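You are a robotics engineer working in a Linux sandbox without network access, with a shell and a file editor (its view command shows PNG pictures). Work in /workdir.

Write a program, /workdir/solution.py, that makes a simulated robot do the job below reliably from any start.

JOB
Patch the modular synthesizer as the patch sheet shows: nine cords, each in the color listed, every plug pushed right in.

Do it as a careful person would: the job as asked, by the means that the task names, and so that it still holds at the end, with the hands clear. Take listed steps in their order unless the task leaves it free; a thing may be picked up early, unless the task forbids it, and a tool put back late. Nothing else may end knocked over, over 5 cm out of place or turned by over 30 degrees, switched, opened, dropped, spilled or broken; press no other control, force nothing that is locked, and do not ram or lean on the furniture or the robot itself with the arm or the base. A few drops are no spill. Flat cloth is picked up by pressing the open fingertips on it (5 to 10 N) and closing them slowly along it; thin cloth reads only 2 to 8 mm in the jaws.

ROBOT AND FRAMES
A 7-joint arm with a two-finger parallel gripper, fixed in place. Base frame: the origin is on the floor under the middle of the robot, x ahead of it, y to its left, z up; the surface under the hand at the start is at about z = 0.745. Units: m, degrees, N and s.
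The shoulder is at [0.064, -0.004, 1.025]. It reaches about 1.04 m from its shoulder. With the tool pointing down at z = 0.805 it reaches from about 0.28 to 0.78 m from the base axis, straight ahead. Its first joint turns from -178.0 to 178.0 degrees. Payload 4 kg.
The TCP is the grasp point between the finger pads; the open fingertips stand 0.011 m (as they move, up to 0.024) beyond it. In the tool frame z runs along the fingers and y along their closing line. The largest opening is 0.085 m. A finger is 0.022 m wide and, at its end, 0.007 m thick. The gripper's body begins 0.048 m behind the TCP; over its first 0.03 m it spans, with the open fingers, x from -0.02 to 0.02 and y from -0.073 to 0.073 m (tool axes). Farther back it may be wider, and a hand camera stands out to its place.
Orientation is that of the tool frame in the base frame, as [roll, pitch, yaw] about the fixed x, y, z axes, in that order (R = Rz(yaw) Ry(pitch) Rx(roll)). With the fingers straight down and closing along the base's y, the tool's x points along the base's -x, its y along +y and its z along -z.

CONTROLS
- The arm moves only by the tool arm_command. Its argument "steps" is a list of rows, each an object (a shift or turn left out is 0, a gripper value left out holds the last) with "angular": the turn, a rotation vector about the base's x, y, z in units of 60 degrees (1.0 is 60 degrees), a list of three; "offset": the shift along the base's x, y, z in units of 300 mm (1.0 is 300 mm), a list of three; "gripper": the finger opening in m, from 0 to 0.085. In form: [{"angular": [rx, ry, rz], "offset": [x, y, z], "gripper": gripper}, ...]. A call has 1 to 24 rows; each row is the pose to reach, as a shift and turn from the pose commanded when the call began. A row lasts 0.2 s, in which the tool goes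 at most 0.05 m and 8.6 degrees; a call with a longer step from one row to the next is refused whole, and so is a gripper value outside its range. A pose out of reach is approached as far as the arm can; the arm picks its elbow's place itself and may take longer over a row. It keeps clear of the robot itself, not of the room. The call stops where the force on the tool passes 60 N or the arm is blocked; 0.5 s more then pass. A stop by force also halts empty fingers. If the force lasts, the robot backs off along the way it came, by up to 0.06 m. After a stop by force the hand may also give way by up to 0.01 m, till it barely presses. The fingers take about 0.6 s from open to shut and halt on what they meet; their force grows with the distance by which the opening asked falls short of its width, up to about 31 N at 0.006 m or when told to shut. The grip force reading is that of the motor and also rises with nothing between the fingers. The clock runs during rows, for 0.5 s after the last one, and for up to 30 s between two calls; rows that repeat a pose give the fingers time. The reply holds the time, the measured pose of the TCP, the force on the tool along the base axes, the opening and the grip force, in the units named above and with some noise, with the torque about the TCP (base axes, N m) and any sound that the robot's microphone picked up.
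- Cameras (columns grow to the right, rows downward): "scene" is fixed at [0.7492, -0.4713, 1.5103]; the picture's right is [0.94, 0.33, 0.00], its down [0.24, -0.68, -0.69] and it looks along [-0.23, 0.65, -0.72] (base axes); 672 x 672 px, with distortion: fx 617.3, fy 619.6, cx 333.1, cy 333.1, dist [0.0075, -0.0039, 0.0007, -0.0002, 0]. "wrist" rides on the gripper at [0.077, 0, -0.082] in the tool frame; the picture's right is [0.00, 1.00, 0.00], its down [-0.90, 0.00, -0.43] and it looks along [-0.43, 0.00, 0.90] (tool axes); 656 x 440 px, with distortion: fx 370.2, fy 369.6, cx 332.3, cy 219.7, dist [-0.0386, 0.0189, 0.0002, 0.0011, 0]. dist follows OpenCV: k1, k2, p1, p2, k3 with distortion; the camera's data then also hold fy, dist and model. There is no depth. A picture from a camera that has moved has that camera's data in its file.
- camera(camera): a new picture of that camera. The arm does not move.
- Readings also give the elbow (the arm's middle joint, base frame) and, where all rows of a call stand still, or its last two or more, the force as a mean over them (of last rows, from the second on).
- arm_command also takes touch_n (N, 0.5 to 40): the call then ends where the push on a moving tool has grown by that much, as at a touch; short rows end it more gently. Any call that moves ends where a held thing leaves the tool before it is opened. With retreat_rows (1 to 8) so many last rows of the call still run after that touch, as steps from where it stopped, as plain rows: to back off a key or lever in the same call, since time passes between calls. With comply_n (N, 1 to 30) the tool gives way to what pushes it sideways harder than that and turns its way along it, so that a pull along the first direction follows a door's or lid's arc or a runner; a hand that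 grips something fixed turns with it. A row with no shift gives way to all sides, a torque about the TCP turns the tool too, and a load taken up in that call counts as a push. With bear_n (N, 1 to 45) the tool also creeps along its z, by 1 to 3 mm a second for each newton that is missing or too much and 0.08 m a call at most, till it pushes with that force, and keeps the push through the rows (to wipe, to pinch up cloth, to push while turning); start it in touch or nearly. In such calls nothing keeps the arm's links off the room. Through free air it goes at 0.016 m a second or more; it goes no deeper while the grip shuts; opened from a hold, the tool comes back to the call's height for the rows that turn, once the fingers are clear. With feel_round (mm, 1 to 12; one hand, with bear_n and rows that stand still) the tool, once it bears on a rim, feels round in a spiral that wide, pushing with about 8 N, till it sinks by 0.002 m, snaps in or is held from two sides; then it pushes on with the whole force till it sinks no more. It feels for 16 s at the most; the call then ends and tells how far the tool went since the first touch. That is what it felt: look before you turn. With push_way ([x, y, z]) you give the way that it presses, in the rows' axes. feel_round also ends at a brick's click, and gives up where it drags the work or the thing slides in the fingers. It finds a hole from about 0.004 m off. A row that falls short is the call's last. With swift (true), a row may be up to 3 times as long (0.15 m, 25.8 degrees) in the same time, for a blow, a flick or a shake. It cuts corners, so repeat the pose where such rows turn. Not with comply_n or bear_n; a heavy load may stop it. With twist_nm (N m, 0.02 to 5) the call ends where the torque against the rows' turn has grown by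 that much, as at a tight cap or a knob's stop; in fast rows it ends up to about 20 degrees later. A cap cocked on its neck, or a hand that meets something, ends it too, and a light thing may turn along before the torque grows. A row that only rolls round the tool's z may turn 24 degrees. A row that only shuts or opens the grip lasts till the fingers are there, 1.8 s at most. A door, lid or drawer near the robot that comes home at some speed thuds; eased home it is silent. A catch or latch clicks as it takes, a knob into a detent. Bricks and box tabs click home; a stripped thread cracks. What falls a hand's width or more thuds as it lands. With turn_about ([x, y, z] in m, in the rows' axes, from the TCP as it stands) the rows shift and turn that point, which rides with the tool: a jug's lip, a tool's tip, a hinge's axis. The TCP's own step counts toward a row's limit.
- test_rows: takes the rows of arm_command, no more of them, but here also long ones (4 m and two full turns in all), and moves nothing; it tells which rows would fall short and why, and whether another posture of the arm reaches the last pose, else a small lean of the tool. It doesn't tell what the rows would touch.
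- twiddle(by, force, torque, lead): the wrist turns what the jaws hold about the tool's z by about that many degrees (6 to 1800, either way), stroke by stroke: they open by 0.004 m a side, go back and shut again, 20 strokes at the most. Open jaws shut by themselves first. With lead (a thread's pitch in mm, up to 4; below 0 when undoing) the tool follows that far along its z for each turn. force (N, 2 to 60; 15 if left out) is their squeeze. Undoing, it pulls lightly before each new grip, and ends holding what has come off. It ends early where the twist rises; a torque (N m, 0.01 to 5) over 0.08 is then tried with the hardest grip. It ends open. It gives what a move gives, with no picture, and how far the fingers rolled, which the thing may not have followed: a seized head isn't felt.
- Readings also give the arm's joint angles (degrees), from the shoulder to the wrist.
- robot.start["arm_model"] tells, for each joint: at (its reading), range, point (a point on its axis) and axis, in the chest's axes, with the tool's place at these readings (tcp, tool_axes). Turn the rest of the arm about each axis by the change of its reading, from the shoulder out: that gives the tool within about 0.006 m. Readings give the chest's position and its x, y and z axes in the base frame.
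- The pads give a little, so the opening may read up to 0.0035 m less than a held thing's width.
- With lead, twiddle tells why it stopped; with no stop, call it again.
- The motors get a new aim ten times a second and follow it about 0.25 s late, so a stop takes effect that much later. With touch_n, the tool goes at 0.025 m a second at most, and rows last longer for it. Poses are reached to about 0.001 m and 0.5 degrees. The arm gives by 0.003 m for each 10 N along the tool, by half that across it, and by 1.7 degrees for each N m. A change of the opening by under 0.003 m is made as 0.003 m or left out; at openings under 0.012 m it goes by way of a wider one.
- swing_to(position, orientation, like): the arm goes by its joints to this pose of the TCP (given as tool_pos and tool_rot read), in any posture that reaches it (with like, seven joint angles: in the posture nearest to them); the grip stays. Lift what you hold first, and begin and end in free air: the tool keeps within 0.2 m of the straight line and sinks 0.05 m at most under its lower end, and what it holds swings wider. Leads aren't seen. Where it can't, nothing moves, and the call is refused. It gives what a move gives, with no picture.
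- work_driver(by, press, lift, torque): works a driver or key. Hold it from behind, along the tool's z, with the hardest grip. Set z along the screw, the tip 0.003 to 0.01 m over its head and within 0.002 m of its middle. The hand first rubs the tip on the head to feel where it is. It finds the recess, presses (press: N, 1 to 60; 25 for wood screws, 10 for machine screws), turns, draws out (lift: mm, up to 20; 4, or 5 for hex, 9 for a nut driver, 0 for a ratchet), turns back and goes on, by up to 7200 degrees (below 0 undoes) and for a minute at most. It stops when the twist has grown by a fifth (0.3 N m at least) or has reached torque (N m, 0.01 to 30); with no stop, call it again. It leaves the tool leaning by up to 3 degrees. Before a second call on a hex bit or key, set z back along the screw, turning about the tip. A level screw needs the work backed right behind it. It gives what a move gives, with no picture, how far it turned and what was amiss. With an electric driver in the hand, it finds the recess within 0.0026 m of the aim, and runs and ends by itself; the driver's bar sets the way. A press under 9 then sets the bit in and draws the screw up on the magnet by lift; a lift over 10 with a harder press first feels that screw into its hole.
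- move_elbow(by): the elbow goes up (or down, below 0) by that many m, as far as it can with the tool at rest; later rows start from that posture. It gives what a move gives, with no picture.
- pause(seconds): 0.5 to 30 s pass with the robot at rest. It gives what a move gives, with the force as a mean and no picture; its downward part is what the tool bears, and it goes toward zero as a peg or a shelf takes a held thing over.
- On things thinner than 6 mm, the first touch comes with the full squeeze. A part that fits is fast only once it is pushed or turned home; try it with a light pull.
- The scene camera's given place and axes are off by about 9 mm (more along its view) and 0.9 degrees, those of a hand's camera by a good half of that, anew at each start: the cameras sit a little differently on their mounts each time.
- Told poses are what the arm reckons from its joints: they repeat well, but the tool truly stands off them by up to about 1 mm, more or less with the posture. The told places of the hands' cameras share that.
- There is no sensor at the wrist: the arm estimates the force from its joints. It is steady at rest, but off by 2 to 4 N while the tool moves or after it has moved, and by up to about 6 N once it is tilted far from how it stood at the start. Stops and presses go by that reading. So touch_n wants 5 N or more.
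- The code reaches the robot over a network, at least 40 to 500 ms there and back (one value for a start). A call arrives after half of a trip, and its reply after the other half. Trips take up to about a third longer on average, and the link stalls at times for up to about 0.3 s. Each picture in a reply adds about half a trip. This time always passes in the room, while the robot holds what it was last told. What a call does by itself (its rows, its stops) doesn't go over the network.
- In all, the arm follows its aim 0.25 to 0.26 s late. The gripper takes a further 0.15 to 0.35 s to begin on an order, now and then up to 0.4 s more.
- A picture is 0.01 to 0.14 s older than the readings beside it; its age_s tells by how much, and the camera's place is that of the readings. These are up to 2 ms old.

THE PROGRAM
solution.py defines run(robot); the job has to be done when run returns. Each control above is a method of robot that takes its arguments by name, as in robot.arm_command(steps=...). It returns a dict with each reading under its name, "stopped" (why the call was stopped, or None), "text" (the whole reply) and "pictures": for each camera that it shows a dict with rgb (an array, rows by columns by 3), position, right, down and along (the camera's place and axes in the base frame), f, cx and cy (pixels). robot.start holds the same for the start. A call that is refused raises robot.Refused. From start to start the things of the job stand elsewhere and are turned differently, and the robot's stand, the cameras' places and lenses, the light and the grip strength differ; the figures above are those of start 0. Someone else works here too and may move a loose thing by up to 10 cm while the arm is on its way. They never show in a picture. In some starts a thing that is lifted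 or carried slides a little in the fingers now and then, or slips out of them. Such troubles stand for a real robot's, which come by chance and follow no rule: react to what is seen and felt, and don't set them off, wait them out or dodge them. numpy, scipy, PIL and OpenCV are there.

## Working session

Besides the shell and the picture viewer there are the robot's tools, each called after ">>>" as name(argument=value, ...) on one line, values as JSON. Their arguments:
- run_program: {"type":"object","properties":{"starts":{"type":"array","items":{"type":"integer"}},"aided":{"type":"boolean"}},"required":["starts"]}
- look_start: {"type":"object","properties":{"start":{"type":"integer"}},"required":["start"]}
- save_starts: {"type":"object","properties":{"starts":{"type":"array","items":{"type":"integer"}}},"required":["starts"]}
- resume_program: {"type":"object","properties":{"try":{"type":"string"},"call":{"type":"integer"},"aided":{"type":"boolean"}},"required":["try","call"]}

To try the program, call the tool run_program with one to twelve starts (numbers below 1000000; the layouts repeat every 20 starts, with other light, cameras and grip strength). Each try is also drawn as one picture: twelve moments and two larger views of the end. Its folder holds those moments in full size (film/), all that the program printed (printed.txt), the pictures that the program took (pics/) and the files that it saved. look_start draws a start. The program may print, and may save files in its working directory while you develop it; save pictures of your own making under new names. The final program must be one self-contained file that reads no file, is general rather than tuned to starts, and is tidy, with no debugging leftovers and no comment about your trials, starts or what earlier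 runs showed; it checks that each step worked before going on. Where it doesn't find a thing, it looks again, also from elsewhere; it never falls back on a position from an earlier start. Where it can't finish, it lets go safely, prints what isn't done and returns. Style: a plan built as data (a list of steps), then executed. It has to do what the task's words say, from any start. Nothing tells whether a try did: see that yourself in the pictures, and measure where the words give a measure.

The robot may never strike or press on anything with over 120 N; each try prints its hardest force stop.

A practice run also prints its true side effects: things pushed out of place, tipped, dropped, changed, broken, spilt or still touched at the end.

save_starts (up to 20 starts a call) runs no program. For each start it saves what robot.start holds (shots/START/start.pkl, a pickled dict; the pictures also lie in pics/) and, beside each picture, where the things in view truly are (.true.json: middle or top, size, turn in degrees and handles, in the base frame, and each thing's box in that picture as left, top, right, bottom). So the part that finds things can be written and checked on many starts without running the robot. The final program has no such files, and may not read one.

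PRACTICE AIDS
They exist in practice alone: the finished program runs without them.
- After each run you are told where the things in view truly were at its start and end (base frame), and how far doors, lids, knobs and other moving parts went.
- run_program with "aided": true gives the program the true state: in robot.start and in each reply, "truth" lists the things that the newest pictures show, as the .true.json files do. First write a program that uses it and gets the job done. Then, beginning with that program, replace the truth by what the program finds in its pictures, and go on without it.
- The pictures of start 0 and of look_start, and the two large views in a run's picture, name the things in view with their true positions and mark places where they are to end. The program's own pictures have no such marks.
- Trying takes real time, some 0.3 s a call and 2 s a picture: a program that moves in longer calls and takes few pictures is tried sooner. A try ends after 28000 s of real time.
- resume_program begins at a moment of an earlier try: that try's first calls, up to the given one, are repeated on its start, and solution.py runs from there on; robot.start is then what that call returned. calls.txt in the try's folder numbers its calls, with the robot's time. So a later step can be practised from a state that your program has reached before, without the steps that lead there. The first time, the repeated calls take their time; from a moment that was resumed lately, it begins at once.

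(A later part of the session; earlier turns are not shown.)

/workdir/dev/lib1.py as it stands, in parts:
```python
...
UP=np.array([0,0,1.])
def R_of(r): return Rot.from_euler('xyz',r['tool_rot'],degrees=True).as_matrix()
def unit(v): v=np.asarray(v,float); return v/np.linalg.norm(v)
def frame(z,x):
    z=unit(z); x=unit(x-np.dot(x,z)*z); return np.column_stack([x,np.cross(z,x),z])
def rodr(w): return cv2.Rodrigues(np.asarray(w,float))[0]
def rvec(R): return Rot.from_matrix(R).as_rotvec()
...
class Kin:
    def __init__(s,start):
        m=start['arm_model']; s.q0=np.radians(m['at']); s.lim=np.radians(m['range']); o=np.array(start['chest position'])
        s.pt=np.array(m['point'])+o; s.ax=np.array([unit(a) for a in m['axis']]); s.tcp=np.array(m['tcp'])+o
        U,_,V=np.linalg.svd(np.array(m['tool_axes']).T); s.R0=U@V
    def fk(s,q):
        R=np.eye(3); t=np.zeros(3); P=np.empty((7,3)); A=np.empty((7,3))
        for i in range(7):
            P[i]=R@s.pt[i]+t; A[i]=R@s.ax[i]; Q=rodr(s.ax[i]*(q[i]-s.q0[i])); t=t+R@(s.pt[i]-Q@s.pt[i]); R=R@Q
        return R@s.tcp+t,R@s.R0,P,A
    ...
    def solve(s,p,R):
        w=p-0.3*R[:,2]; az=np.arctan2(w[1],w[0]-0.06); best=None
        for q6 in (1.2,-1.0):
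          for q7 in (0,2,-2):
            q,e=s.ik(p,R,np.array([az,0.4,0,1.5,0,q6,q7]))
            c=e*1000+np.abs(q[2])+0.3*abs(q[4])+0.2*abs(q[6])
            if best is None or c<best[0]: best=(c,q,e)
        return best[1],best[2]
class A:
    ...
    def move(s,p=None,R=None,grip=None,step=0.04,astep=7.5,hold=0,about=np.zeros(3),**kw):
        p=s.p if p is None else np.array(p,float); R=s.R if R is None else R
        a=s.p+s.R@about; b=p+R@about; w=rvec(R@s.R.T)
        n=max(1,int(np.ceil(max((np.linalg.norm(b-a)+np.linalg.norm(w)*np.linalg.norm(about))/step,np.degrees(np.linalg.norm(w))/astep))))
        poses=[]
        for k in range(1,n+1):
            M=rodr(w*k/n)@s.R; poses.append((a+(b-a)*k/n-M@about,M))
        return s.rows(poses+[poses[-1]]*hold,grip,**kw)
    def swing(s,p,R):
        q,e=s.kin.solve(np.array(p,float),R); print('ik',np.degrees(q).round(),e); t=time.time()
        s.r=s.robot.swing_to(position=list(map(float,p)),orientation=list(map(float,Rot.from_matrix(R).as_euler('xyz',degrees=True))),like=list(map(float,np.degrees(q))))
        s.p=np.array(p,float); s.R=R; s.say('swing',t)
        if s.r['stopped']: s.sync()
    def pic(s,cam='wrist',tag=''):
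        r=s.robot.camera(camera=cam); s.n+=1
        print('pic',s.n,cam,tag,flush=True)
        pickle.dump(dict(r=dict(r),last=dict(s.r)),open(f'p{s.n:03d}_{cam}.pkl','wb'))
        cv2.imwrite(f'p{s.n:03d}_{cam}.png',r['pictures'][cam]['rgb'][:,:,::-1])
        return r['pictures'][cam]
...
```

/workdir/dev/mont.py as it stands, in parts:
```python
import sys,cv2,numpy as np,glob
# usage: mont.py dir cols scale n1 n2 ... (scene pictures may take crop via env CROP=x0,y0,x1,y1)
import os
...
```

View /workdir/v/a.png

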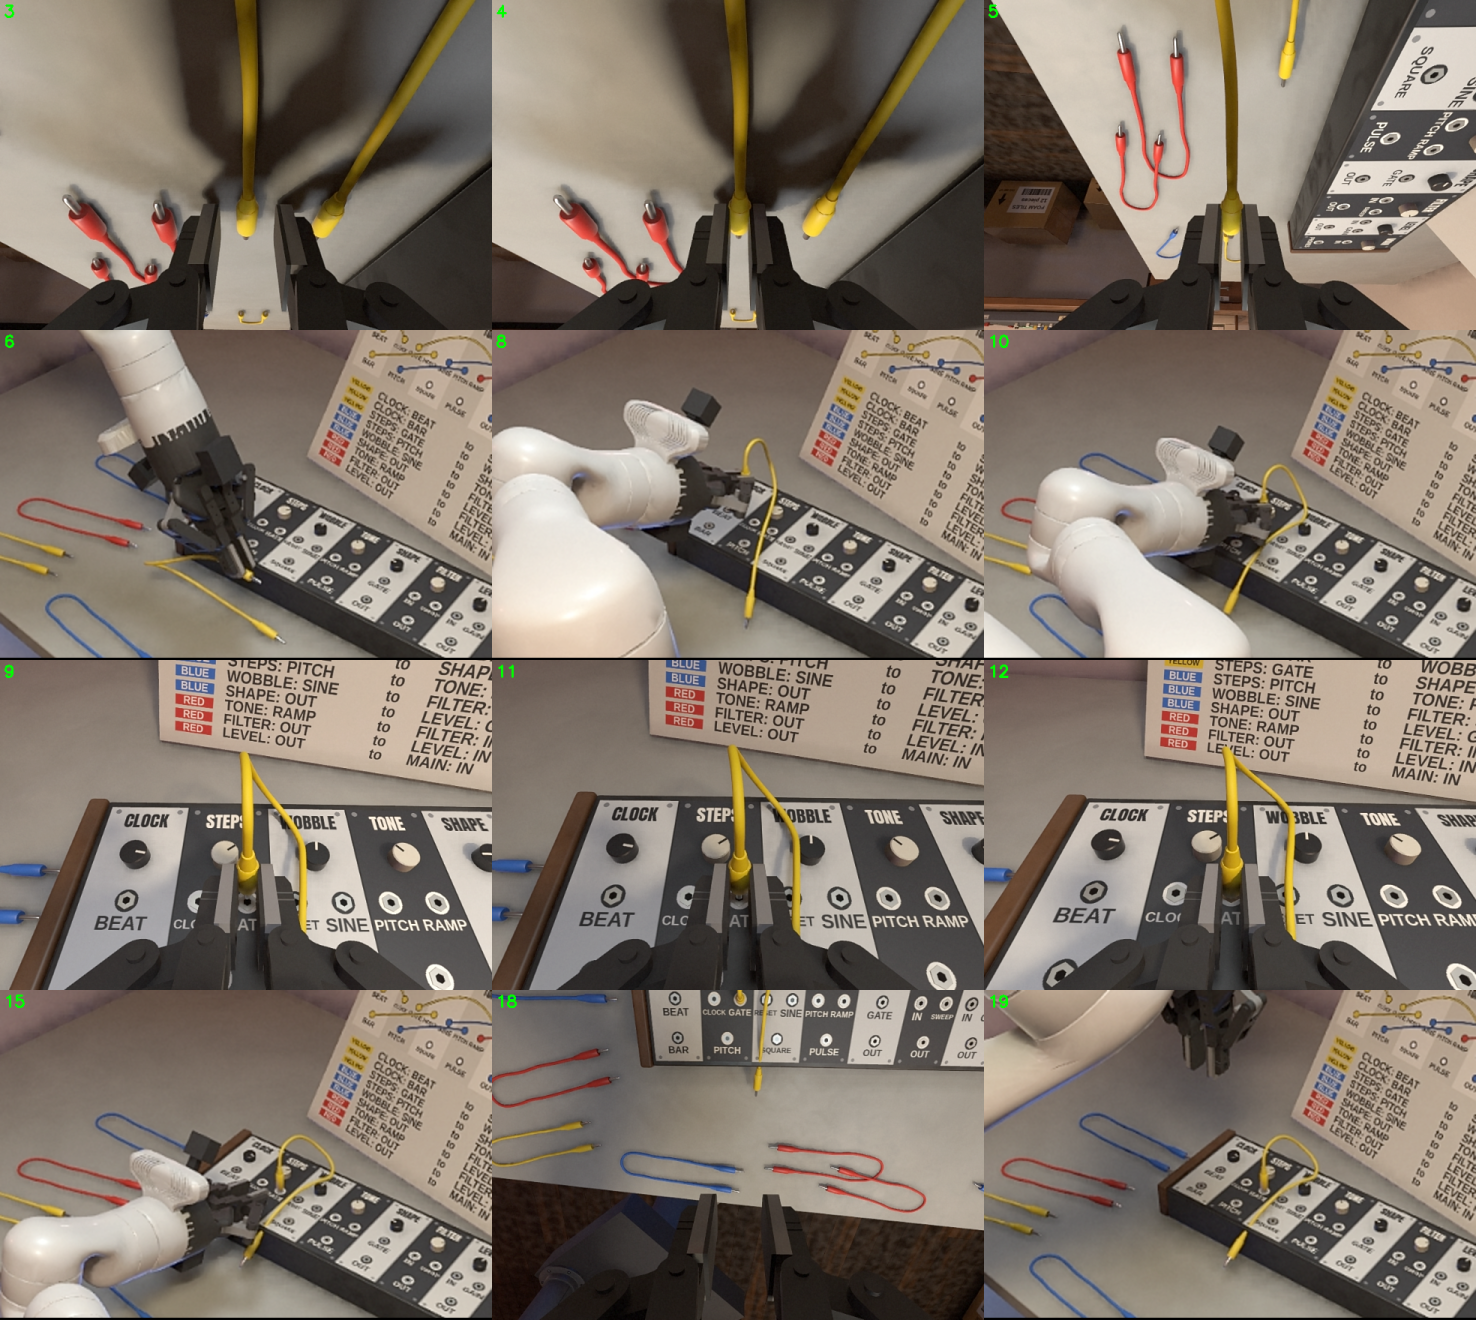

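```bash
cd /workdir; python3 -c "import mujoco" ; python3 -c "import numba"; which gcc g++ cc; cat > dev/panel0.py <<'E'
import pickle,cv2,numpy as np,json,time
def proj(p,X):
    C=np.column_stack([p['right'],p['down'],p['along']]); Y=(X-p['position'])@C; z=np.maximum(Y[:,2],1e-3)
    x=Y[:,0]/z; y=Y[:,1]/z; k1,k2,p1,p2,k3=p['dist']; r=np.minimum(x*x+y*y,2)
    f=1+k1*r+k2*r*r+k3*r**3
    return np.column_stack([p['f']*(x*f+2*p1*x*y+p2*(r+2*x*x))+p['cx'],p['fy']*(y*f+p1*(r+2*y*y)+2*p2*x*y)+p['cy']])
def top(p,z,x0,x1,y0,y1,s):
    X,Y=np.meshgrid(np.arange(x0,x1,s),np.arange(y0,y1,s)); q=proj(p,np.column_stack([X.ravel(),Y.ravel(),np.full(X.size,z)])).astype('f4')
    return cv2.remap(p['rgb'],q[:,0].reshape(X.shape),q[:,1].reshape(X.shape),cv2.INTER_LINEAR)
def find(p):
    s=0.005; g=np.log(cv2.cvtColor(top(p,0.795,-0.3,1.1,-0.9,0.9,s),cv2.COLOR_RGB2GRAY).astype('f4')+20); g=cv2.GaussianBlur(g,(0,0),1); g-=cv2.GaussianBlur(g,(0,0),10)
    X,Y=np.meshgrid(np.arange(-46,47)*s,np.arange(-46,47)*s); best=(0,)
    for a in range(-180,180,2):
        c,n=np.cos(np.radians(a)),np.sin(np.radians(a)); u=X*c+Y*n; v=-X*n+Y*c
        m=((abs(u)<.216)&(abs(v)<.064)).astype('f4'); t=(np.where(np.floor(u/.054)%2==0,1,-1)*m).astype('f4')
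        r=cv2.matchTemplate(g,t,cv2.TM_CCORR)/m.sum(); _,mx,_,l=cv2.minMaxLoc(r)
        if mx>best[0]: best=(mx,-0.3+(l[0]+46)*s,-0.9+(l[1]+46)*s,a)
    return best
out=[]
for i in range(20):
    s=pickle.load(open(f'shots/{i}/start.pkl','rb')); t=time.time(); b=find(s['pictures']['scene'])
    a=np.radians(b[3]); u=np.array([np.cos(a),np.sin(a)]); v=np.array([-u[1],u[0]]); c=np.array(b[1:3]); sh=np.array([0.06,0])-c
    T=json.load(open(f'shots/{i}/pics/000_scene.true.json'))['things']
    rad=[np.hypot(*t['centre'][:2]) for t in T if 'plug' in t['name']]
    print(i,np.round(b,3),'shoulder in panel frame',round(sh@u,3),round(sh@v,3),'plug r',np.round([min(rad),max(rad)],2),T[1]['foot_top_z'],round(time.time()-t,1))
    U,V=np.meshgrid(np.arange(-.6,.6,.0025),np.arange(.25,-.45,-.0025)); X=np.column_stack([c[0]+U.ravel()*u[0]+V.ravel()*v[0],c[1]+U.ravel()*u[1]+V.ravel()*v[1],np.full(U.size,.747)])
    q=proj(s['pictures']['scene'],X).astype('f4'); im=cv2.remap(s['pictures']['scene']['rgb'][:,:,::-1],q[:,0].reshape(U.shape),q[:,1].reshape(U.shape),1)
    cv2.rectangle(im,(int((.6-.232)/.0025),int((.25-.069)/.0025)),(int((.6+.232)/.0025),int((.25+.069)/.0025)),(0,255,0),1); cv2.putText(im,str(i),(5,20),0,.7,(0,255,0),2)
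    out.append(cv2.resize(im,None,fx=.75,fy=.75,interpolation=cv2.INTER_AREA))
cv2.imwrite('v/a.png',np.vstack([np.hstack(out[i:i+4]) for i in range(0,20,4)]))
E
python3 dev/panel0.py
```

```text
0 [  0.26    0.655   0.25  -48.   ] shoulder in panel frame -0.212 -0.609 plug r [0.4  0.76] [0.745, 0.754] 0.3
1 [  0.27    0.665   0.34  -52.   ] shoulder in panel frame -0.105 -0.686 plug r [0.48 0.89] [0.745, 0.754] 0.3
2 [  0.278   0.59    0.245 -38.   ] shoulder in panel frame -0.267 -0.519 plug r [0.37 0.76] [0.745, 0.754] 0.3
3 [   0.279    0.275   -0.57  -136.   ] shoulder in panel frame -0.241 -0.559 plug r [0.37 0.64] [0.745, 0.755] 0.3
4 [  0.311   0.63    0.38  130.   ] shoulder in panel frame 0.075 0.681 plug r [0.45 0.77] [0.745, 0.756] 0.3
5 [  0.285   0.605   0.385 -46.   ] shoulder in panel frame -0.102 -0.659 plug r [0.42 0.75] [0.745, 0.754] 0.3
6 [  0.275   0.605   0.24  -48.   ] shoulder in panel frame -0.186 -0.566 plug r [0.35 0.81] [0.745, 0.754] 0.3
7 [  0.276   0.6     0.4   -46.   ] shoulder in panel frame -0.087 -0.666 plug r [0.43 0.69] [0.745, 0.754] 0.2
8 [  0.201   0.69    0.275 -48.   ] shoulder in panel frame -0.217 -0.652 plug r [0.5  0.78] [0.745, 0.754] 0.3
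9 [  0.282   0.63    0.185 -48.   ] shoulder in panel frame -0.244 -0.547 plug r [0.34 0.79] [0.744, 0.756] 0.3
10 [  0.32    0.57    0.435 138.   ] shoulder in panel frame 0.088 0.665 plug r [0.47 0.74] [0.745, 0.754] 0.2
11 [  0.286   0.57    0.32  -44.   ] shoulder in panel frame -0.145 -0.584 plug r [0.37 0.66] [0.745, 0.754] 0.2
12 [  0.282   0.575   0.31  -46.   ] shoulder in panel frame -0.135 -0.586 plug r [0.41 0.84] [0.745, 0.754] 0.3
13 [ 2.90e-01  6.65e-01 -7.50e-02  9.20e+01] shoulder in panel frame 0.096 0.602 plug r [0.46 0.8 ] [0.745, 0.754] 0.3
14 [  0.277   0.505   0.39  -44.   ] shoulder in panel frame -0.049 -0.59 plug r [0.47 0.67] [0.744, 0.756] 0.3
15 [  0.281   0.635   0.375 -48.   ] shoulder in panel frame -0.106 -0.678 plug r [0.48 0.79] [0.745, 0.754] 0.3
16 [  0.275   0.645   0.365 -48.   ] shoulder in panel frame -0.12 -0.679 plug r [0.45 0.82] [0.745, 0.754] 0.2
17 [  0.231   0.65    0.355 -48.   ] shoulder in panel frame -0.131 -0.676 plug r [0.47 0.71] [0.745, 0.754] 0.3
18 [ 2.62e-01  1.85e-01  1.00e-01 -1.38e+02] shoulder in panel frame 0.16 -0.009 plug r [0.44 0.71] [0.745, 0.756] 0.2
19 [  0.275   0.63    0.165 -50.   ] shoulder in panel frame -0.24 -0.543 plug r [0.38 0.82] [0.745, 0.754] 0.2Traceback (most recent call last):
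  File "<string>", line 1, in <module>
    import numba
ModuleNotFoundError: No module named 'numba'
which: no gcc in (/usr/local/sbin:/usr/local/bin:/usr/sbin:/usr/bin:/sbin:/bin)
which: no g++ in (/usr/local/sbin:/usr/local/bin:/usr/sbin:/usr/bin:/sbin:/bin)
which: no cc in (/usr/local/sbin:/usr/local/bin:/usr/sbin:/usr/bin:/sbin:/bin)
```

View /workdir/v/a.png

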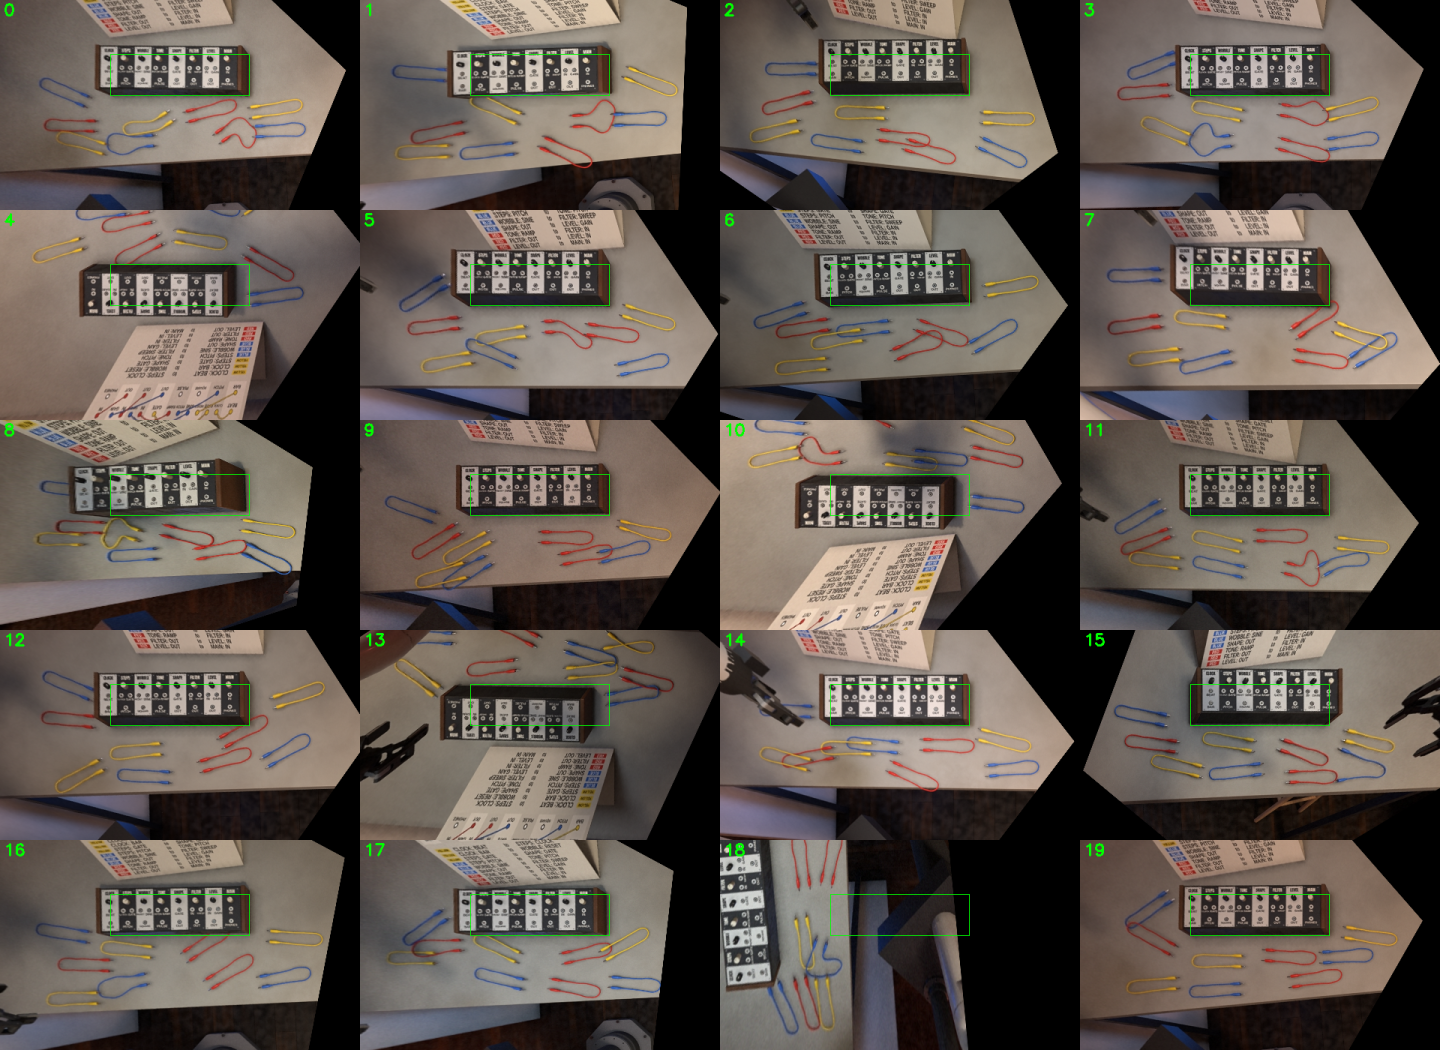

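```bash
cd /workdir; python3 -c "
import sys; print(sys.version)
import importlib.metadata as m
print(sorted((d.metadata['Name'],d.version) for d in m.distributions()))"; cat > dev/e3.py <<'E'
def run(robot):
    a=A(robot); t0=time.time(); print('begin',t0)
    sc=robot.start['pictures']['scene']
    P=sc['position']+sc['along']*0.42
    print(P)
    P[2]=max(P[2],1.12)
    side=unit(sc['right']*[1,1,0])
    for xdir in (side,np.cross(UP,side)):
        R=frame(-UP,xdir)
        try:
            a.swing(P-UP*0.08,R)
        except robot.Refused as e:
            print(e); continue
        for g in (0.085,0.02,0.009):
            a.move(grip=g); a.pic('scene'); a.pic()
    print('end',time.time(),time.time()-t0)
E
cat dev/lib1.py dev/e3.py > solution.py
```

```text
3.13.15 (main, Aug  5 2026, 12:25:43) [GCC 15.3.0]
[('PyOpenGL', '3.1.10'), ('absl-py', '2.2.2'), ('etils', '1.12.0'), ('fsspec', '2024.12.0'), ('glfw', '2.10.0'), ('importlib_resources', '6.4.4'), ('mujoco', '3.10.0'), ('numpy', '2.3.5'), ('opencv-python-headless', '4.12.0.88'), ('pillow', '12.3.0'), ('scipy', '1.16.1'), ('typing_extensions', '4.15.0'), ('zipp', '3.21.0')]
```

>>> run_program(starts=[2,6,8,14])

```text
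start 2: the program ran to its end; ended at 22 s after 20 calls; force stops 0; side effects: none; picture: runs/005_start2/film.png
truly, at the start (base frame, m): yellow synth cord middle [0.14, 0.385, 0.748]; yellow synth plug middle [0.217, 0.328, 0.75], turned 66.0 degrees; yellow synth plug middle [0.233, 0.36, 0.75], turned 65.0 degrees; yellow synth cord middle [0.408, 0.259, 0.748]; yellow synth plug middle [0.468, 0.184, 0.75], turned 51.0 degrees; yellow synth plug middle [0.491, 0.211, 0.75], turned 50.0 degrees; yellow synth cord middle [0.817, -0.095, 0.748]; yellow synth plug middle [0.733, -0.048, 0.75], turned 50.0 degrees; yellow synth plug middle [0.756, -0.02, 0.75], turned -136.0 degrees; blue synth cord middle [0.285, 0.229, 0.748]; blue synth plug middle [0.335, 0.147, 0.75], turned -139.0 degrees; blue synth plug middle [0.362, 0.171, 0.75], turned 42.0 degrees; blue synth cord middle [0.724, -0.182, 0.748]; blue synth plug middle [0.665, -0.107, 0.75], turned 29.0 degrees; blue synth plug middle [0.697, -0.09, 0.75], turned 27.0 degrees; blue synth cord middle [0.319, 0.52, 0.748]
truly, at the end (base frame, m): yellow synth cord middle [0.14, 0.385, 0.748]; yellow synth plug middle [0.217, 0.328, 0.75], turned 66.0 degrees; yellow synth plug middle [0.233, 0.36, 0.75], turned 65.0 degrees; yellow synth cord middle [0.408, 0.259, 0.748]; yellow synth cord middle [0.817, -0.095, 0.748]; yellow synth plug middle [0.733, -0.048, 0.75], turned 50.0 degrees; yellow synth plug middle [0.756, -0.02, 0.75], turned -136.0 degrees; blue synth cord middle [0.285, 0.229, 0.748]; blue synth plug middle [0.335, 0.147, 0.75], turned -139.0 degrees; blue synth cord middle [0.724, -0.182, 0.748]; blue synth plug middle [0.665, -0.107, 0.75], turned 29.0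 degrees; blue synth plug middle [0.697, -0.09, 0.75], turned 27.0 degrees; blue synth cord middle [0.319, 0.52, 0.748]; red synth cord middle [0.501, 0.07, 0.748]; red synth cord middle [0.233, 0.433, 0.748]; red synth plug middle [0.311, 0.377, 0.75], turned -115.0 degrees
begin 1798585322.2164586
[ 0.480232 -0.253274  1.240746]
ik [-31.  26.  -0.  52.   0. 102.  30.] 1.4056502397124693e-05
swing 3.3s t=6.3 err [ 0.2 -0.3 -0.2] 0.1 [0.4804, -0.2536, 1.1605] F [0.7, 1.1, 0.4] gap 0.0851 q [-31  26   0  52   0 102  30]
move 0.9s t=7.1 err [ 0.3 -0.  -0.2] 0.1 [0.4805, -0.2533, 1.1605] F [0.6, 1.1, 0.4] gap 0.0851 q [-31  26   0  52   0 102  30] mean force: [0.64, 1.07, 0.39]
pic 1 scene 
pic 2 wrist 
move 0.8s t=9.0 err [ 0.3 -0.  -0.2] 0.1 [0.4805, -0.2533, 1.1605] F [0.6, 1.1, 0.4] gap 0.0198 q [-31  26   0  52   0 102  30] mean force: [0.64, 1.08, 0.38]
pic 3 scene 
pic 4 wrist 
move 0.8s t=10.8 err [ 0.3 -0.  -0.2] 0.1 [0.4805, -0.2533, 1.1605] F [0.6, 1.0, 0.4] gap 0.0083 q [-31  26   0  52   0 102  30] mean force: [0.63, 1.06, 0.39]
pic 5 scene 
pic 6 wrist 
ik [-31.  26.  -0.  52.   0. 102. 120.] 1.6142251446782757e-05
swing 2.5s t=16.7 err [-0.2 -0.4  0.3] 0.2 [0.48, -0.2537, 1.161] F [-0.5, 1.2, 0.1] gap 0.0083 q [-32  26  -2  52   1 102 120]
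move 1.2s t=18.3 err [-0.1 -0.3  0.3] 0.2 [0.4801, -0.2536, 1.161] F [-0.5, 1.2, 0.1] gap 0.0851 q [-32  26  -2  52   1 102 120] mean force: [-0.46, 1.25, 0.12]
pic 7 scene 
pic 8 wrist 
move 0.8s t=20.4 err [-0.1 -0.3  0.3] 0.2 [0.4801, -0.2536, 1.161] F [-0.5, 1.3, 0.1] gap 0.0195 q [-32  26  -2  52   1 102 120] mean force: [-0.45, 1.24, 0.1]
pic 9 scene 
pic 10 wrist 
move 0.7s t=22.0 err [-0.1 -0.3  0.3] 0.2 [0.4801, -0.2536, 1.161] F [-0.4, 1.2, 0.1] gap 0.0093 q [-32  26  -2  52   1 102 120] mean force: [-0.44, 1.24, 0.13]
pic 11 scene 
pic 12 wrist 
end 1798585342.3292801 20.11282229423523

start 6: the program ran to its end; ended at 24 s after 20 calls; force stops 0; side effects: none; picture: runs/005_start6/film.png
truly, at the start (base frame, m): yellow synth cord middle [0.186, 0.324, 0.748]; yellow synth plug middle [0.242, 0.246, 0.75], turned 49.0 degrees; yellow synth plug middle [0.267, 0.272, 0.75], turned 47.0 degrees; yellow synth cord middle [0.328, 0.295, 0.749]; yellow synth plug middle [0.39, 0.222, 0.75], turned -129.0 degrees; yellow synth plug middle [0.412, 0.25, 0.75], turned -103.0 degrees; yellow synth cord middle [0.873, -0.041, 0.748]; yellow synth plug middle [0.787, 0.003, 0.75], turned 53.0 degrees; yellow synth plug middle [0.809, 0.031, 0.75], turned -134.0 degrees; blue synth cord middle [0.412, 0.254, 0.748]; blue synth plug middle [0.469, 0.177, 0.75], turned -135.0 degrees; blue synth plug middle [0.494, 0.203, 0.75], turned 48.0 degrees; blue synth cord middle [0.717, -0.1, 0.748]; blue synth plug middle [0.622, -0.087, 0.75], turned 74.0 degrees; blue synth plug middle [0.633, -0.053, 0.75], turned 72.0 degrees; blue synth cord middle [0.261, 0.482, 0.748]
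truly, at the end (base frame, m): yellow synth cord middle [0.186, 0.324, 0.748]; yellow synth plug middle [0.242, 0.246, 0.75], turned 49.0 degrees; yellow synth plug middle [0.267, 0.272, 0.75], turned 47.0 degrees; yellow synth cord middle [0.328, 0.295, 0.749]; yellow synth plug middle [0.39, 0.222, 0.75], turned -129.0 degrees; yellow synth cord middle [0.873, -0.041, 0.748]; yellow synth plug middle [0.787, 0.003, 0.75], turned 53.0 degrees; yellow synth plug middle [0.809, 0.031, 0.75], turned -134.0 degrees; blue synth cord middle [0.412, 0.254, 0.748]; blue synth cord middle [0.717, -0.1, 0.748]; blue synth plug middle [0.622, -0.087, 0.75], turned 74.0 degrees; blue synth plug middle [0.633, -0.053, 0.75], turned 72.0 degrees; blue synth cord middle [0.261, 0.482, 0.748]; blue synth plug middle [0.334, 0.419, 0.75], turned -123.0 degrees; blue synth plug middle [0.352, 0.45, 0.75], turned 60.0 degrees; red synth cord middle [0.595, 0.016, 0.748]
begin 1798585323.9742224
[ 0.556478 -0.232192  1.266802]
ik [-25.  40.  -0.  21.   0. 116.  31.] 0.0220689396632364
swing 3.2s t=5.8 err [-0.9  0.5 -0.8] 0.0 [0.5556, -0.2317, 1.186] F [0.0, 0.9, -0.1] gap 0.0853 q [-25  40   0  22   0 118  31]
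move 1.0s t=6.7 err [-0.9  0.6 -0.8] 0.2 [0.5556, -0.2316, 1.186] F [0.2, 0.7, -0.1] gap 0.0853 q [-25  40   0  22   0 118  31] mean force: [0.12, 0.76, -0.09]
pic 1 scene 
pic 2 wrist 
move 1.0s t=9.1 err [-0.9  0.6 -0.8] 0.2 [0.5556, -0.2316, 1.186] F [0.1, 0.7, -0.1] gap 0.0202 q [-25  40   0  22   0 118  31] mean force: [0.16, 0.74, -0.11]
pic 3 scene 
pic 4 wrist 
move 0.7s t=11.1 err [-0.9  0.6 -0.8] 0.2 [0.5556, -0.2316, 1.186] F [-0.1, 0.8, -0.3] gap 0.0097 q [-25  40   0  22   0 118  31] mean force: [0.18, 0.75, -0.09]
pic 5 scene 
pic 6 wrist 
ik [-25.  40.  -0.  21.   0. 116. 121.] 0.02188075987469129
swing 2.9s t=17.4 err [-0.6  0.3 -0.8] 0.4 [0.5559, -0.2319, 1.186] F [-0.1, 0.7, 0.0] gap 0.0097 q [-26  39  -3  23   2 117 121]
move 1.2s t=19.1 err [-0.7  0.2 -0.8] 0.4 [0.5558, -0.232, 1.186] F [-0.1, 0.5, 0.1] gap 0.0853 q [-26  39  -3  23   2 117 120] mean force: [-0.04, 0.56, 0.1]
pic 7 scene 
pic 8 wrist 
move 0.9s t=21.3 err [-0.7  0.3 -0.8] 0.4 [0.5558, -0.2319, 1.186] F [0.0, 0.4, 0.1] gap 0.0194 q [-26  39  -3  23   2 117 120] mean force: [-0.02, 0.59, 0.06]
pic 9 scene 
pic 10 wrist 
move 0.7s t=23.4 err [-0.7  0.3 -0.8] 0.4 [0.5558, -0.2319, 1.186] F [-0.2, 0.6, 0.0] gap 0.0094 q [-26  39  -3  23   2 117 120] mean force: [-0.05, 0.58, 0.13]
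pic 11 scene 
pic 12 wrist 
end 1798585345.4288874 21.454665184020996

start 8: the program ran to its end; ended at 0 s after 2 calls; force stops 0; side effects: none; picture: runs/005_start8/film.png
truly, at the start (base frame, m): yellow synth cord middle [0.266, 0.522, 0.748]; yellow synth plug middle [0.314, 0.439, 0.75], turned 44.0 degrees; yellow synth plug middle [0.341, 0.463, 0.75], turned 44.0 degrees; yellow synth cord middle [0.43, 0.374, 0.747]; yellow synth plug middle [0.461, 0.305, 0.75], turned 20.0 degrees; yellow synth plug middle [0.494, 0.318, 0.75], turned 20.0 degrees; yellow synth cord middle [0.811, -0.033, 0.748]; yellow synth plug middle [0.744, 0.036, 0.75], turned 34.0 degrees; yellow synth plug middle [0.774, 0.056, 0.75], turned -153.0 degrees; blue synth cord middle [0.401, 0.289, 0.748]; blue synth plug middle [0.456, 0.21, 0.75], turned -136.0 degrees; blue synth plug middle [0.481, 0.236, 0.75], turned 46.0 degrees; blue synth cord middle [0.729, -0.104, 0.748]; blue synth plug middle [0.685, -0.019, 0.75], turned 25.0 degrees; blue synth plug middle [0.72, -0.009, 0.75], turned -165.0 degrees; blue synth cord middle [0.408, 0.625, 0.748]
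truly, at the end (base frame, m): yellow synth cord middle [0.266, 0.522, 0.748]; yellow synth plug middle [0.314, 0.439, 0.75], turned 44.0 degrees; yellow synth plug middle [0.341, 0.463, 0.75], turned 44.0 degrees; yellow synth cord middle [0.43, 0.374, 0.747]; yellow synth plug middle [0.461, 0.305, 0.75], turned 20.0 degrees; yellow synth plug middle [0.494, 0.318, 0.75], turned 20.0 degrees; yellow synth cord middle [0.811, -0.033, 0.748]; yellow synth plug middle [0.744, 0.036, 0.75], turned 34.0 degrees; yellow synth plug middle [0.774, 0.056, 0.75], turned -153.0 degrees; blue synth cord middle [0.401, 0.289, 0.748]; blue synth plug middle [0.456, 0.21, 0.75], turned -136.0 degrees; blue synth plug middle [0.481, 0.236, 0.75], turned 46.0 degrees; blue synth cord middle [0.729, -0.104, 0.748]; blue synth plug middle [0.685, -0.019, 0.75], turned 25.0 degrees; blue synth plug middle [0.72, -0.009, 0.75], turned -165.0 degrees; blue synth cord middle [0.408, 0.625, 0.748]
begin 1798585324.0452144
[ 0.848394 -0.103418  0.984726]
ik [   2.   86.  -11.    3. -144. -116.  174.] 0.41321617511588227
it found no way there; nothing moved
ik [ -19.   81.   22.    3.  -47.  116. -174.] 0.38643508895793605
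it found no way there; nothing moved
end 1798585324.5262227 0.48100852966308594

start 14: the program ran to its end; ended at 21 s after 20 calls; force stops 0; side effects: none; picture: runs/005_start14/film.png
truly, at the start (base frame, m): yellow synth cord middle [0.102, 0.541, 0.749]; yellow synth plug middle [0.133, 0.452, 0.75], turned -13.0 degrees; yellow synth plug middle [0.166, 0.468, 0.75], turned -36.0 degrees; yellow synth cord middle [0.268, 0.42, 0.749]; yellow synth plug middle [0.321, 0.341, 0.75], turned -136.0 degrees; yellow synth plug middle [0.347, 0.365, 0.75], turned -93.0 degrees; yellow synth cord middle [0.687, 0.039, 0.748]; yellow synth plug middle [0.622, 0.111, 0.75], turned 32.0 degrees; yellow synth plug middle [0.653, 0.129, 0.75], turned -154.0 degrees; blue synth cord middle [0.34, 0.368, 0.748]; blue synth plug middle [0.387, 0.283, 0.75], turned -141.0 degrees; blue synth plug middle [0.415, 0.306, 0.75], turned 40.0 degrees; blue synth cord middle [0.65, -0.043, 0.748]; blue synth plug middle [0.565, 0.002, 0.75], turned 53.0 degrees; blue synth plug middle [0.588, 0.03, 0.75], turned 51.0 degrees; blue synth cord middle [0.212, 0.649, 0.748]
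truly, at the end (base frame, m): yellow synth cord middle [0.102, 0.541, 0.749]; yellow synth plug middle [0.133, 0.452, 0.75], turned -13.0 degrees; yellow synth plug middle [0.166, 0.468, 0.75], turned -36.0 degrees; yellow synth cord middle [0.268, 0.42, 0.749]; yellow synth cord middle [0.687, 0.039, 0.748]; yellow synth plug middle [0.622, 0.111, 0.75], turned 32.0 degrees; yellow synth plug middle [0.653, 0.129, 0.75], turned -154.0 degrees; blue synth cord middle [0.65, -0.043, 0.748]; blue synth plug middle [0.565, 0.002, 0.75], turned 53.0 degrees; blue synth plug middle [0.588, 0.03, 0.75], turned 51.0 degrees; red synth cord middle [0.547, 0.162, 0.748]; red synth plug middle [0.468, 0.216, 0.75], turned -136.0 degrees; red synth plug middle [0.493, 0.241, 0.75], turned 45.0 degrees; red synth cord middle [0.153, 0.484, 0.748]; red synth plug middle [0.221, 0.417, 0.75], turned -124.0 degrees; red synth cord middle [0.384, 0.16, 0.748]
begin 1798585324.1418636
[ 0.420958 -0.045262  1.318042]
ik [ -8.   9.  -1.  61.   0. 110.  16.] 4.770652292354116e-05
swing 3.0s t=6.3 err [-0.2 -0.5  0.3] 0.2 [0.4208, -0.0458, 1.2383] F [1.4, 2.4, -0.4] gap 0.0851 q [ -6   9   2  61   0 110  17]
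move 0.9s t=7.0 err [-0.1 -0.3  0.1] 0.3 [0.4209, -0.0456, 1.2381] F [1.3, 2.4, -0.4] gap 0.0851 q [ -6   9   2  61   0 110  17] mean force: [1.35, 2.34, -0.37]
pic 1 scene 
pic 2 wrist 
move 0.8s t=8.9 err [-0.1 -0.3  0.1] 0.3 [0.4209, -0.0456, 1.2381] F [1.4, 2.4, -0.4] gap 0.0204 q [ -6   9   2  61   0 110  17] mean force: [1.35, 2.35, -0.4]
pic 3 scene 
pic 4 wrist 
move 0.7s t=10.4 err [-0.1 -0.3  0.1] 0.3 [0.4209, -0.0456, 1.2381] F [1.2, 2.4, -0.4] gap 0.0087 q [ -6   9   2  61   0 110  17] mean force: [1.32, 2.35, -0.41]
pic 5 scene 
pic 6 wrist 
ik [ -8.   9.  -1.  61.   0. 110. 106.] 4.7704685514553525e-05
swing 2.9s t=16.1 err [-0.3 -0.  -0.2] 0.2 [0.4207, -0.0453, 1.2378] F [0.2, 1.0, 0.5] gap 0.0087 q [-10   9  -3  61   0 110 105]
move 1.3s t=17.9 err [-0.3 -0.  -0.2] 0.2 [0.4207, -0.0453, 1.2378] F [0.2, 1.1, 0.5] gap 0.0851 q [-10   9  -3  61   0 110 105] mean force: [0.21, 1.08, 0.48]
pic 7 scene 
pic 8 wrist 
move 0.9s t=19.8 err [-0.3 -0.  -0.2] 0.2 [0.4207, -0.0453, 1.2378] F [0.1, 1.1, 0.5] gap 0.0196 q [-10   9  -3  61   0 110 105] mean force: [0.19, 1.1, 0.43]
pic 9 scene 
pic 10 wrist 
move 0.5s t=21.1 err [-0.3 -0.  -0.2] 0.2 [0.4207, -0.0453, 1.2378] F [0.2, 1.2, 0.4] gap 0.0092 q [-10   9  -3  61   0 110 105] mean force: [0.18, 1.12, 0.45]
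pic 11 scene 
pic 12 wrist 
end 1798585344.1128025 19.97093939781189
```

```bash
cd /workdir; cat > dev/hand0.py <<'E'
import pickle,cv2,numpy as np,itertools,sys
from scipy.spatial.transform import Rotation as Rot
exec(open('dev/panel0.py').read().split('def top')[0])
def box(x,y,z): return np.array(list(itertools.product(x,y,z)))
E=[(i,j) for i in range(8) for j in range(i) if bin(i^j).count('1')==1]
out=[]
for n in (5,11):
    d=pickle.load(open(f'runs/005_start2/p{n:03d}_scene.pkl','rb')); p=d['r']['pictures']['scene']; r=d['last']
    R=Rot.from_euler('xyz',r['tool_rot'],degrees=True).as_matrix(); t=np.array(r['tool_pos'])+np.array(eval(sys.argv[1]))
    g=r['finger_gap']/2
    B=[box([-.011,.011],[g,g+.007],[-.0135,.024]),box([-.011,.011],[-g,-g-.007],[-.0135,.024]),box([-.062,-.038],[-.0175,.0175],[-.105,-.062])]
    c=proj(p,(t+R@[0,0,-.06])[None])[0]; x0,y0=int(c[0])-170,int(c[1])-170; k=2
    im=cv2.resize(p['rgb'][max(y0,0):y0+340,max(x0,0):x0+340,::-1],None,fx=k,fy=k,interpolation=cv2.INTER_CUBIC); im=(255*(im/255.)**0.55).astype('uint8')
    f=lambda X:((proj(p,t+X@R.T)-[max(x0,0),max(y0,0)]+.5)*k-.5).round().astype(int)
    for b in B:
        q=f(b)
        for i,j in E: cv2.line(im,q[i],q[j],(0,255,0),1)
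    cv2.circle(im,f(np.array([[.077,0,-.082]]))[0],3,(0,0,255),-1)
    an=np.linspace(0,6.283,40)
    for z,rr in((-.08,.0375),(-.1,.0375),(-.15,.042)): cv2.polylines(im,[f(np.column_stack([rr*np.cos(an),rr*np.sin(an),an*0+z]))],0,(255,255,0),1)
    out.append(im)
cv2.imwrite('v/a.png',np.hstack(out))
E
python3 dev/hand0.py "[0,0,0]"
```

```text
(no output)
```

View /workdir/v/a.png

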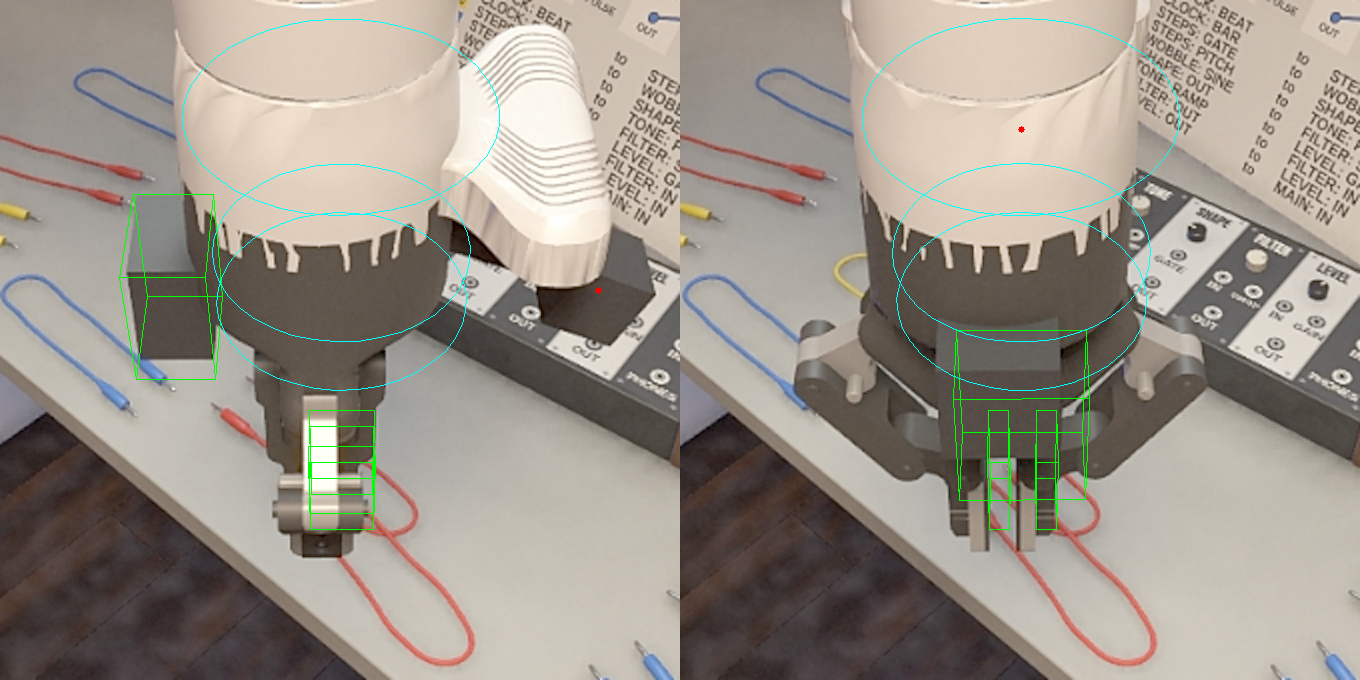

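```bash
cd /workdir; cat > dev/hand1.py <<'E'
import pickle,cv2,numpy as np
from scipy.spatial.transform import Rotation as Rot
from scipy.optimize import least_squares
exec(open('dev/panel0.py').read().split('def top')[0])
V=[]
for n in (5,11):
    d=pickle.load(open(f'runs/005_start2/p{n:03d}_scene.pkl','rb')); p=d['r']['pictures']['scene']; r=d['last']
    R=Rot.from_euler('xyz',r['tool_rot'],degrees=True).as_matrix(); t=np.array(r['tool_pos']); c=proj(p,(t+R@[0,0,-.06])[None])[0]
    V.append((p,R,t,np.array([max(int(c[0])-170,0),max(int(c[1])-170,0)]),r['finger_gap']/2)); print(R.round(2))
def f(i,X,o):
    p,R,t,c,g=V[i]; return (proj(p,(t+o+R@np.array(X))[None])[0]-c+.5)*2-.5+[680*i,0]
def res(x):
    o=x[:3]; x0,x1,h,z0,z1=x[3:8]; g0,g1=V[0][4],V[1][4]
    # view 0: +y is toward the camera; view 1: -x toward the camera, +y right
    L=[(0,[x0,-h,z0],(137,198)),(0,[x0,h,z0],(127,272)),(0,[x1,h,z0],(207,272)),(0,[x0,h,z1],(137,358)),(0,[x1,h,z1],(212,358)),
       (1,[x0,-h,z0],(936,370)),(1,[x0,h,z0],(1060,370)),(1,[x0,-h,z1],(943,473)),(1,[x0,h,z1],(1056,473)),
       (1,[-.011,-g1-.007,.024],(971,551)),(1,[-.011,g1+.007,.024],(1035,551)),(0,[-.011,g0+.007,.024],(291,556)),(0,[.011,g0+.007,.024],(353,556))]
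    return np.concatenate([f(i,X,o)-np.array(q) for i,X,q in L]+[o/0.01])
s=least_squares(res,[0,0,0,-.062,-.038,.0175,-.105,-.062],x_scale=.01); print(s.x.round(4),s.fun.round(0)); o=s.x[:3]
def on(i,q,ax,val):
    k=[j for j in range(3) if j!=ax]
    def r(x):
        X=np.zeros(3); X[k]=x; X[ax]=val; return f(i,X,o)-q
    x=least_squares(r,[0,0],x_scale=.01).x; X=np.zeros(3); X[k]=x; X[ax]=val; return X.round(4)
print('cam box',[on(0,q,1,.0125) for q in [(655,293),(613,343),(543,318),(610,265)]])
print('module',[on(0,q,1,.045) for q in [(600,280),(530,285),(610,215)]])
print('link',[on(1,q,0,-.0135) for q in [(1207,383),(1195,400),(1110,478),(1056,480),(1056,533),(1150,440)]])
E
python3 dev/hand1.py
```

```text
[[ 1.   -0.02  0.  ]
 [-0.02 -1.   -0.  ]
 [ 0.    0.   -1.  ]]
[[ 0.02  1.    0.  ]
 [ 1.   -0.02  0.  ]
 [ 0.    0.   -1.  ]]
[-0.0063 -0.0009 -0.0132 -0.0543 -0.0317  0.0156 -0.1201 -0.0811] [-1. -2. -3. -2. -2. -3.  2.  6.  2.  5.  1.  4. -3.  4.  0. -6. -1. -6.
  1.  2.  3.  2.  2. -2.  2. -2. -1. -0. -1.]
cam box [array([ 0.0964,  0.0125, -0.1076]), array([ 0.0872,  0.0125, -0.0866]), array([ 0.0653,  0.0125, -0.0973]), array([ 0.082 ,  0.0125, -0.1187])]
module [array([ 0.0715,  0.045 , -0.1448]), array([ 0.0541,  0.045 , -0.143 ]), array([ 0.0711,  0.045 , -0.1666])]
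link [array([-0.0135,  0.0629, -0.0696]), array([-0.0135,  0.0599, -0.0617]), array([-0.0135,  0.0352, -0.0225]), array([-0.0135,  0.0174, -0.0215]), array([-0.0135,  0.0178,  0.0083]), array([-0.0135,  0.0471, -0.0422])]
```

```bash
cd /workdir; cat > dev/ikid.py <<'E'
exec(open('dev/lib1.py').read())
k=Kin(pickle.load(open('shots/2/start.pkl','rb')))
def L(run,n):
    import glob
    return pickle.load(open(glob.glob(f'runs/{run}/p{n:03d}_*.pkl')[0],'rb'))['last']
def sim(q,p1,R1,about,gain,pullq=None):
    p0,R0,_,_=k.fk(q); a=p0+R0@about; b=p1+R1@about; w=rvec(R1@R0.T); n=100
    for i in range(1,n+1):
        R=rodr(w*i/n)@R0; p=a+(b-a)*i/n-R@about
        for _ in range(2):
            x,M,P,A=k.fk(q); e=np.r_[p-x,rvec(R@M.T)]; J=np.vstack([np.cross(A,x-P).T,A.T]); Ji=J.T@np.linalg.inv(J@J.T+1e-5*np.eye(6))
            g=gain*(k.lim.mean(1)-q)/n
            q=q+Ji@e+g-Ji@J@g
    return np.degrees(q).round()
tip=np.array([-0.0205,0,0.038])
for run,a,b,ab in [('004_start2',5,7,tip),('004_start2',7,9,0*tip),('004_start2',13,14,0*tip),('004_start2',4,5,0*tip),('003_start2',1,2,0*tip),('003_start2',7,8,0*tip),('003_start2',14,15,0*tip)]:
    r0,r1=L(run,a),L(run,b); q0=np.radians(r0['joint angles']); q1=np.radians(r1['joint angles']); p1,R1,_,_=k.fk(q1)
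    print(r0['joint angles'],'->',r1['joint angles'],'fk err',(p1-r1['tool_pos']).round(4))
    for g in (0,0.3): print('   ',g,sim(q0,p1,R1,ab,g))
print(np.degrees(k.solve(np.array([0.4667, 0.2821, 0.9128]),R_of(L('004_start2',7)))[0]).round())
E
python3 dev/ikid.py; python3 -c "
import cv2,numpy as np
L=lambda n,r='004_start2':cv2.imread(f'runs/{r}/p{n:03d}_wrist.png')
z=lambda im:(255*(cv2.resize(im[200:370,280:385],None,fx=3,fy=3,interpolation=cv2.INTER_CUBIC)/255.)**.7).astype('uint8')
cv2.imwrite('v/a.png',np.hstack([z(L(n)) for n in (4,5,9,11,12)]))"
```

```text
[61.1, 28.7, 20.6, 111.3, 30.9, 42.1, 73.5] -> [-30.5, 70.0, -80.5, 141.5, -27.3, -51.2, 85.5] fk err [0.0001 0.0001 0.    ]
    0 [-31.  71. -81. 141. -28. -52.  86.]
    0.3 [-27.  57. -67. 142. -11. -45.  63.]
[-30.5, 70.0, -80.5, 141.5, -27.3, -51.2, 85.5] -> [-22.6, 82.2, -72.3, 134.2, -17.5, -55.3, 88.0] fk err [0.     0.0002 0.0003]
    0 [-23.  82. -72. 134. -17. -55.  88.]
    0.3 [-11.  61. -46. 135.   5. -51.  47.]
[-26.4, 96.2, -66.0, 134.8, 5.2, -58.0, 88.4] -> [-31.8, 94.7, -65.1, 142.5, 5.7, -60.2, 89.1] fk err [-0.0001  0.0002 -0.0001]
    0 [-32.  95. -65. 143.   6. -60.  89.]
    0.3 [-18.  74. -41. 143.  25. -68.  53.]
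[63.4, 45.1, 24.7, 115.7, 34.3, 23.3, 62.3] -> [61.1, 28.7, 20.6, 111.3, 30.9, 42.1, 73.5] fk err [-0.0004  0.0005 -0.0003]
    0 [ 61.  29.  21. 111.  31.  42.  74.]
    0.3 [ 51.  28.   7. 111.  39.  46.  66.]
[-1.9, 58.8, -89.4, 54.8, 62.6, 112.2, 175.4] -> [11.8, 71.4, -80.7, 68.0, 66.2, 95.6, 154.0] fk err [0.0003 0.0002 0.0002]
    0 [ 12.  72. -82.  68.  67.  96. 154.]
    0.3 [ 17.  59. -53.  68.  44.  81. 165.]
[5.0, 84.0, -105.0, 51.9, 94.1, 112.7, 175.0] -> [10.0, 74.0, -88.8, 78.1, 67.3, 89.2, 63.8] fk err [-0.0004 -0.0003 -0.0001]
    0 [  13.   87. -109.   78.   84.  106.   59.]
    0.3 [ 15.  56. -56.  78.  39.  69.  80.]
[-55.9, 46.8, -100.3, 77.5, 48.9, 106.8, 148.7] -> [-56.5, 33.1, -77.7, 76.7, 31.9, 95.4, 73.9] fk err [-0.0004  0.0006  0.0003]
    0 [-56.  33. -78.  77.  32.  95.  74.]
    0.3 [-48.  23. -53.  77.  18.  90.  87.]
[ 16.  32.  -0. 143.  37. -56.  -3.]
```

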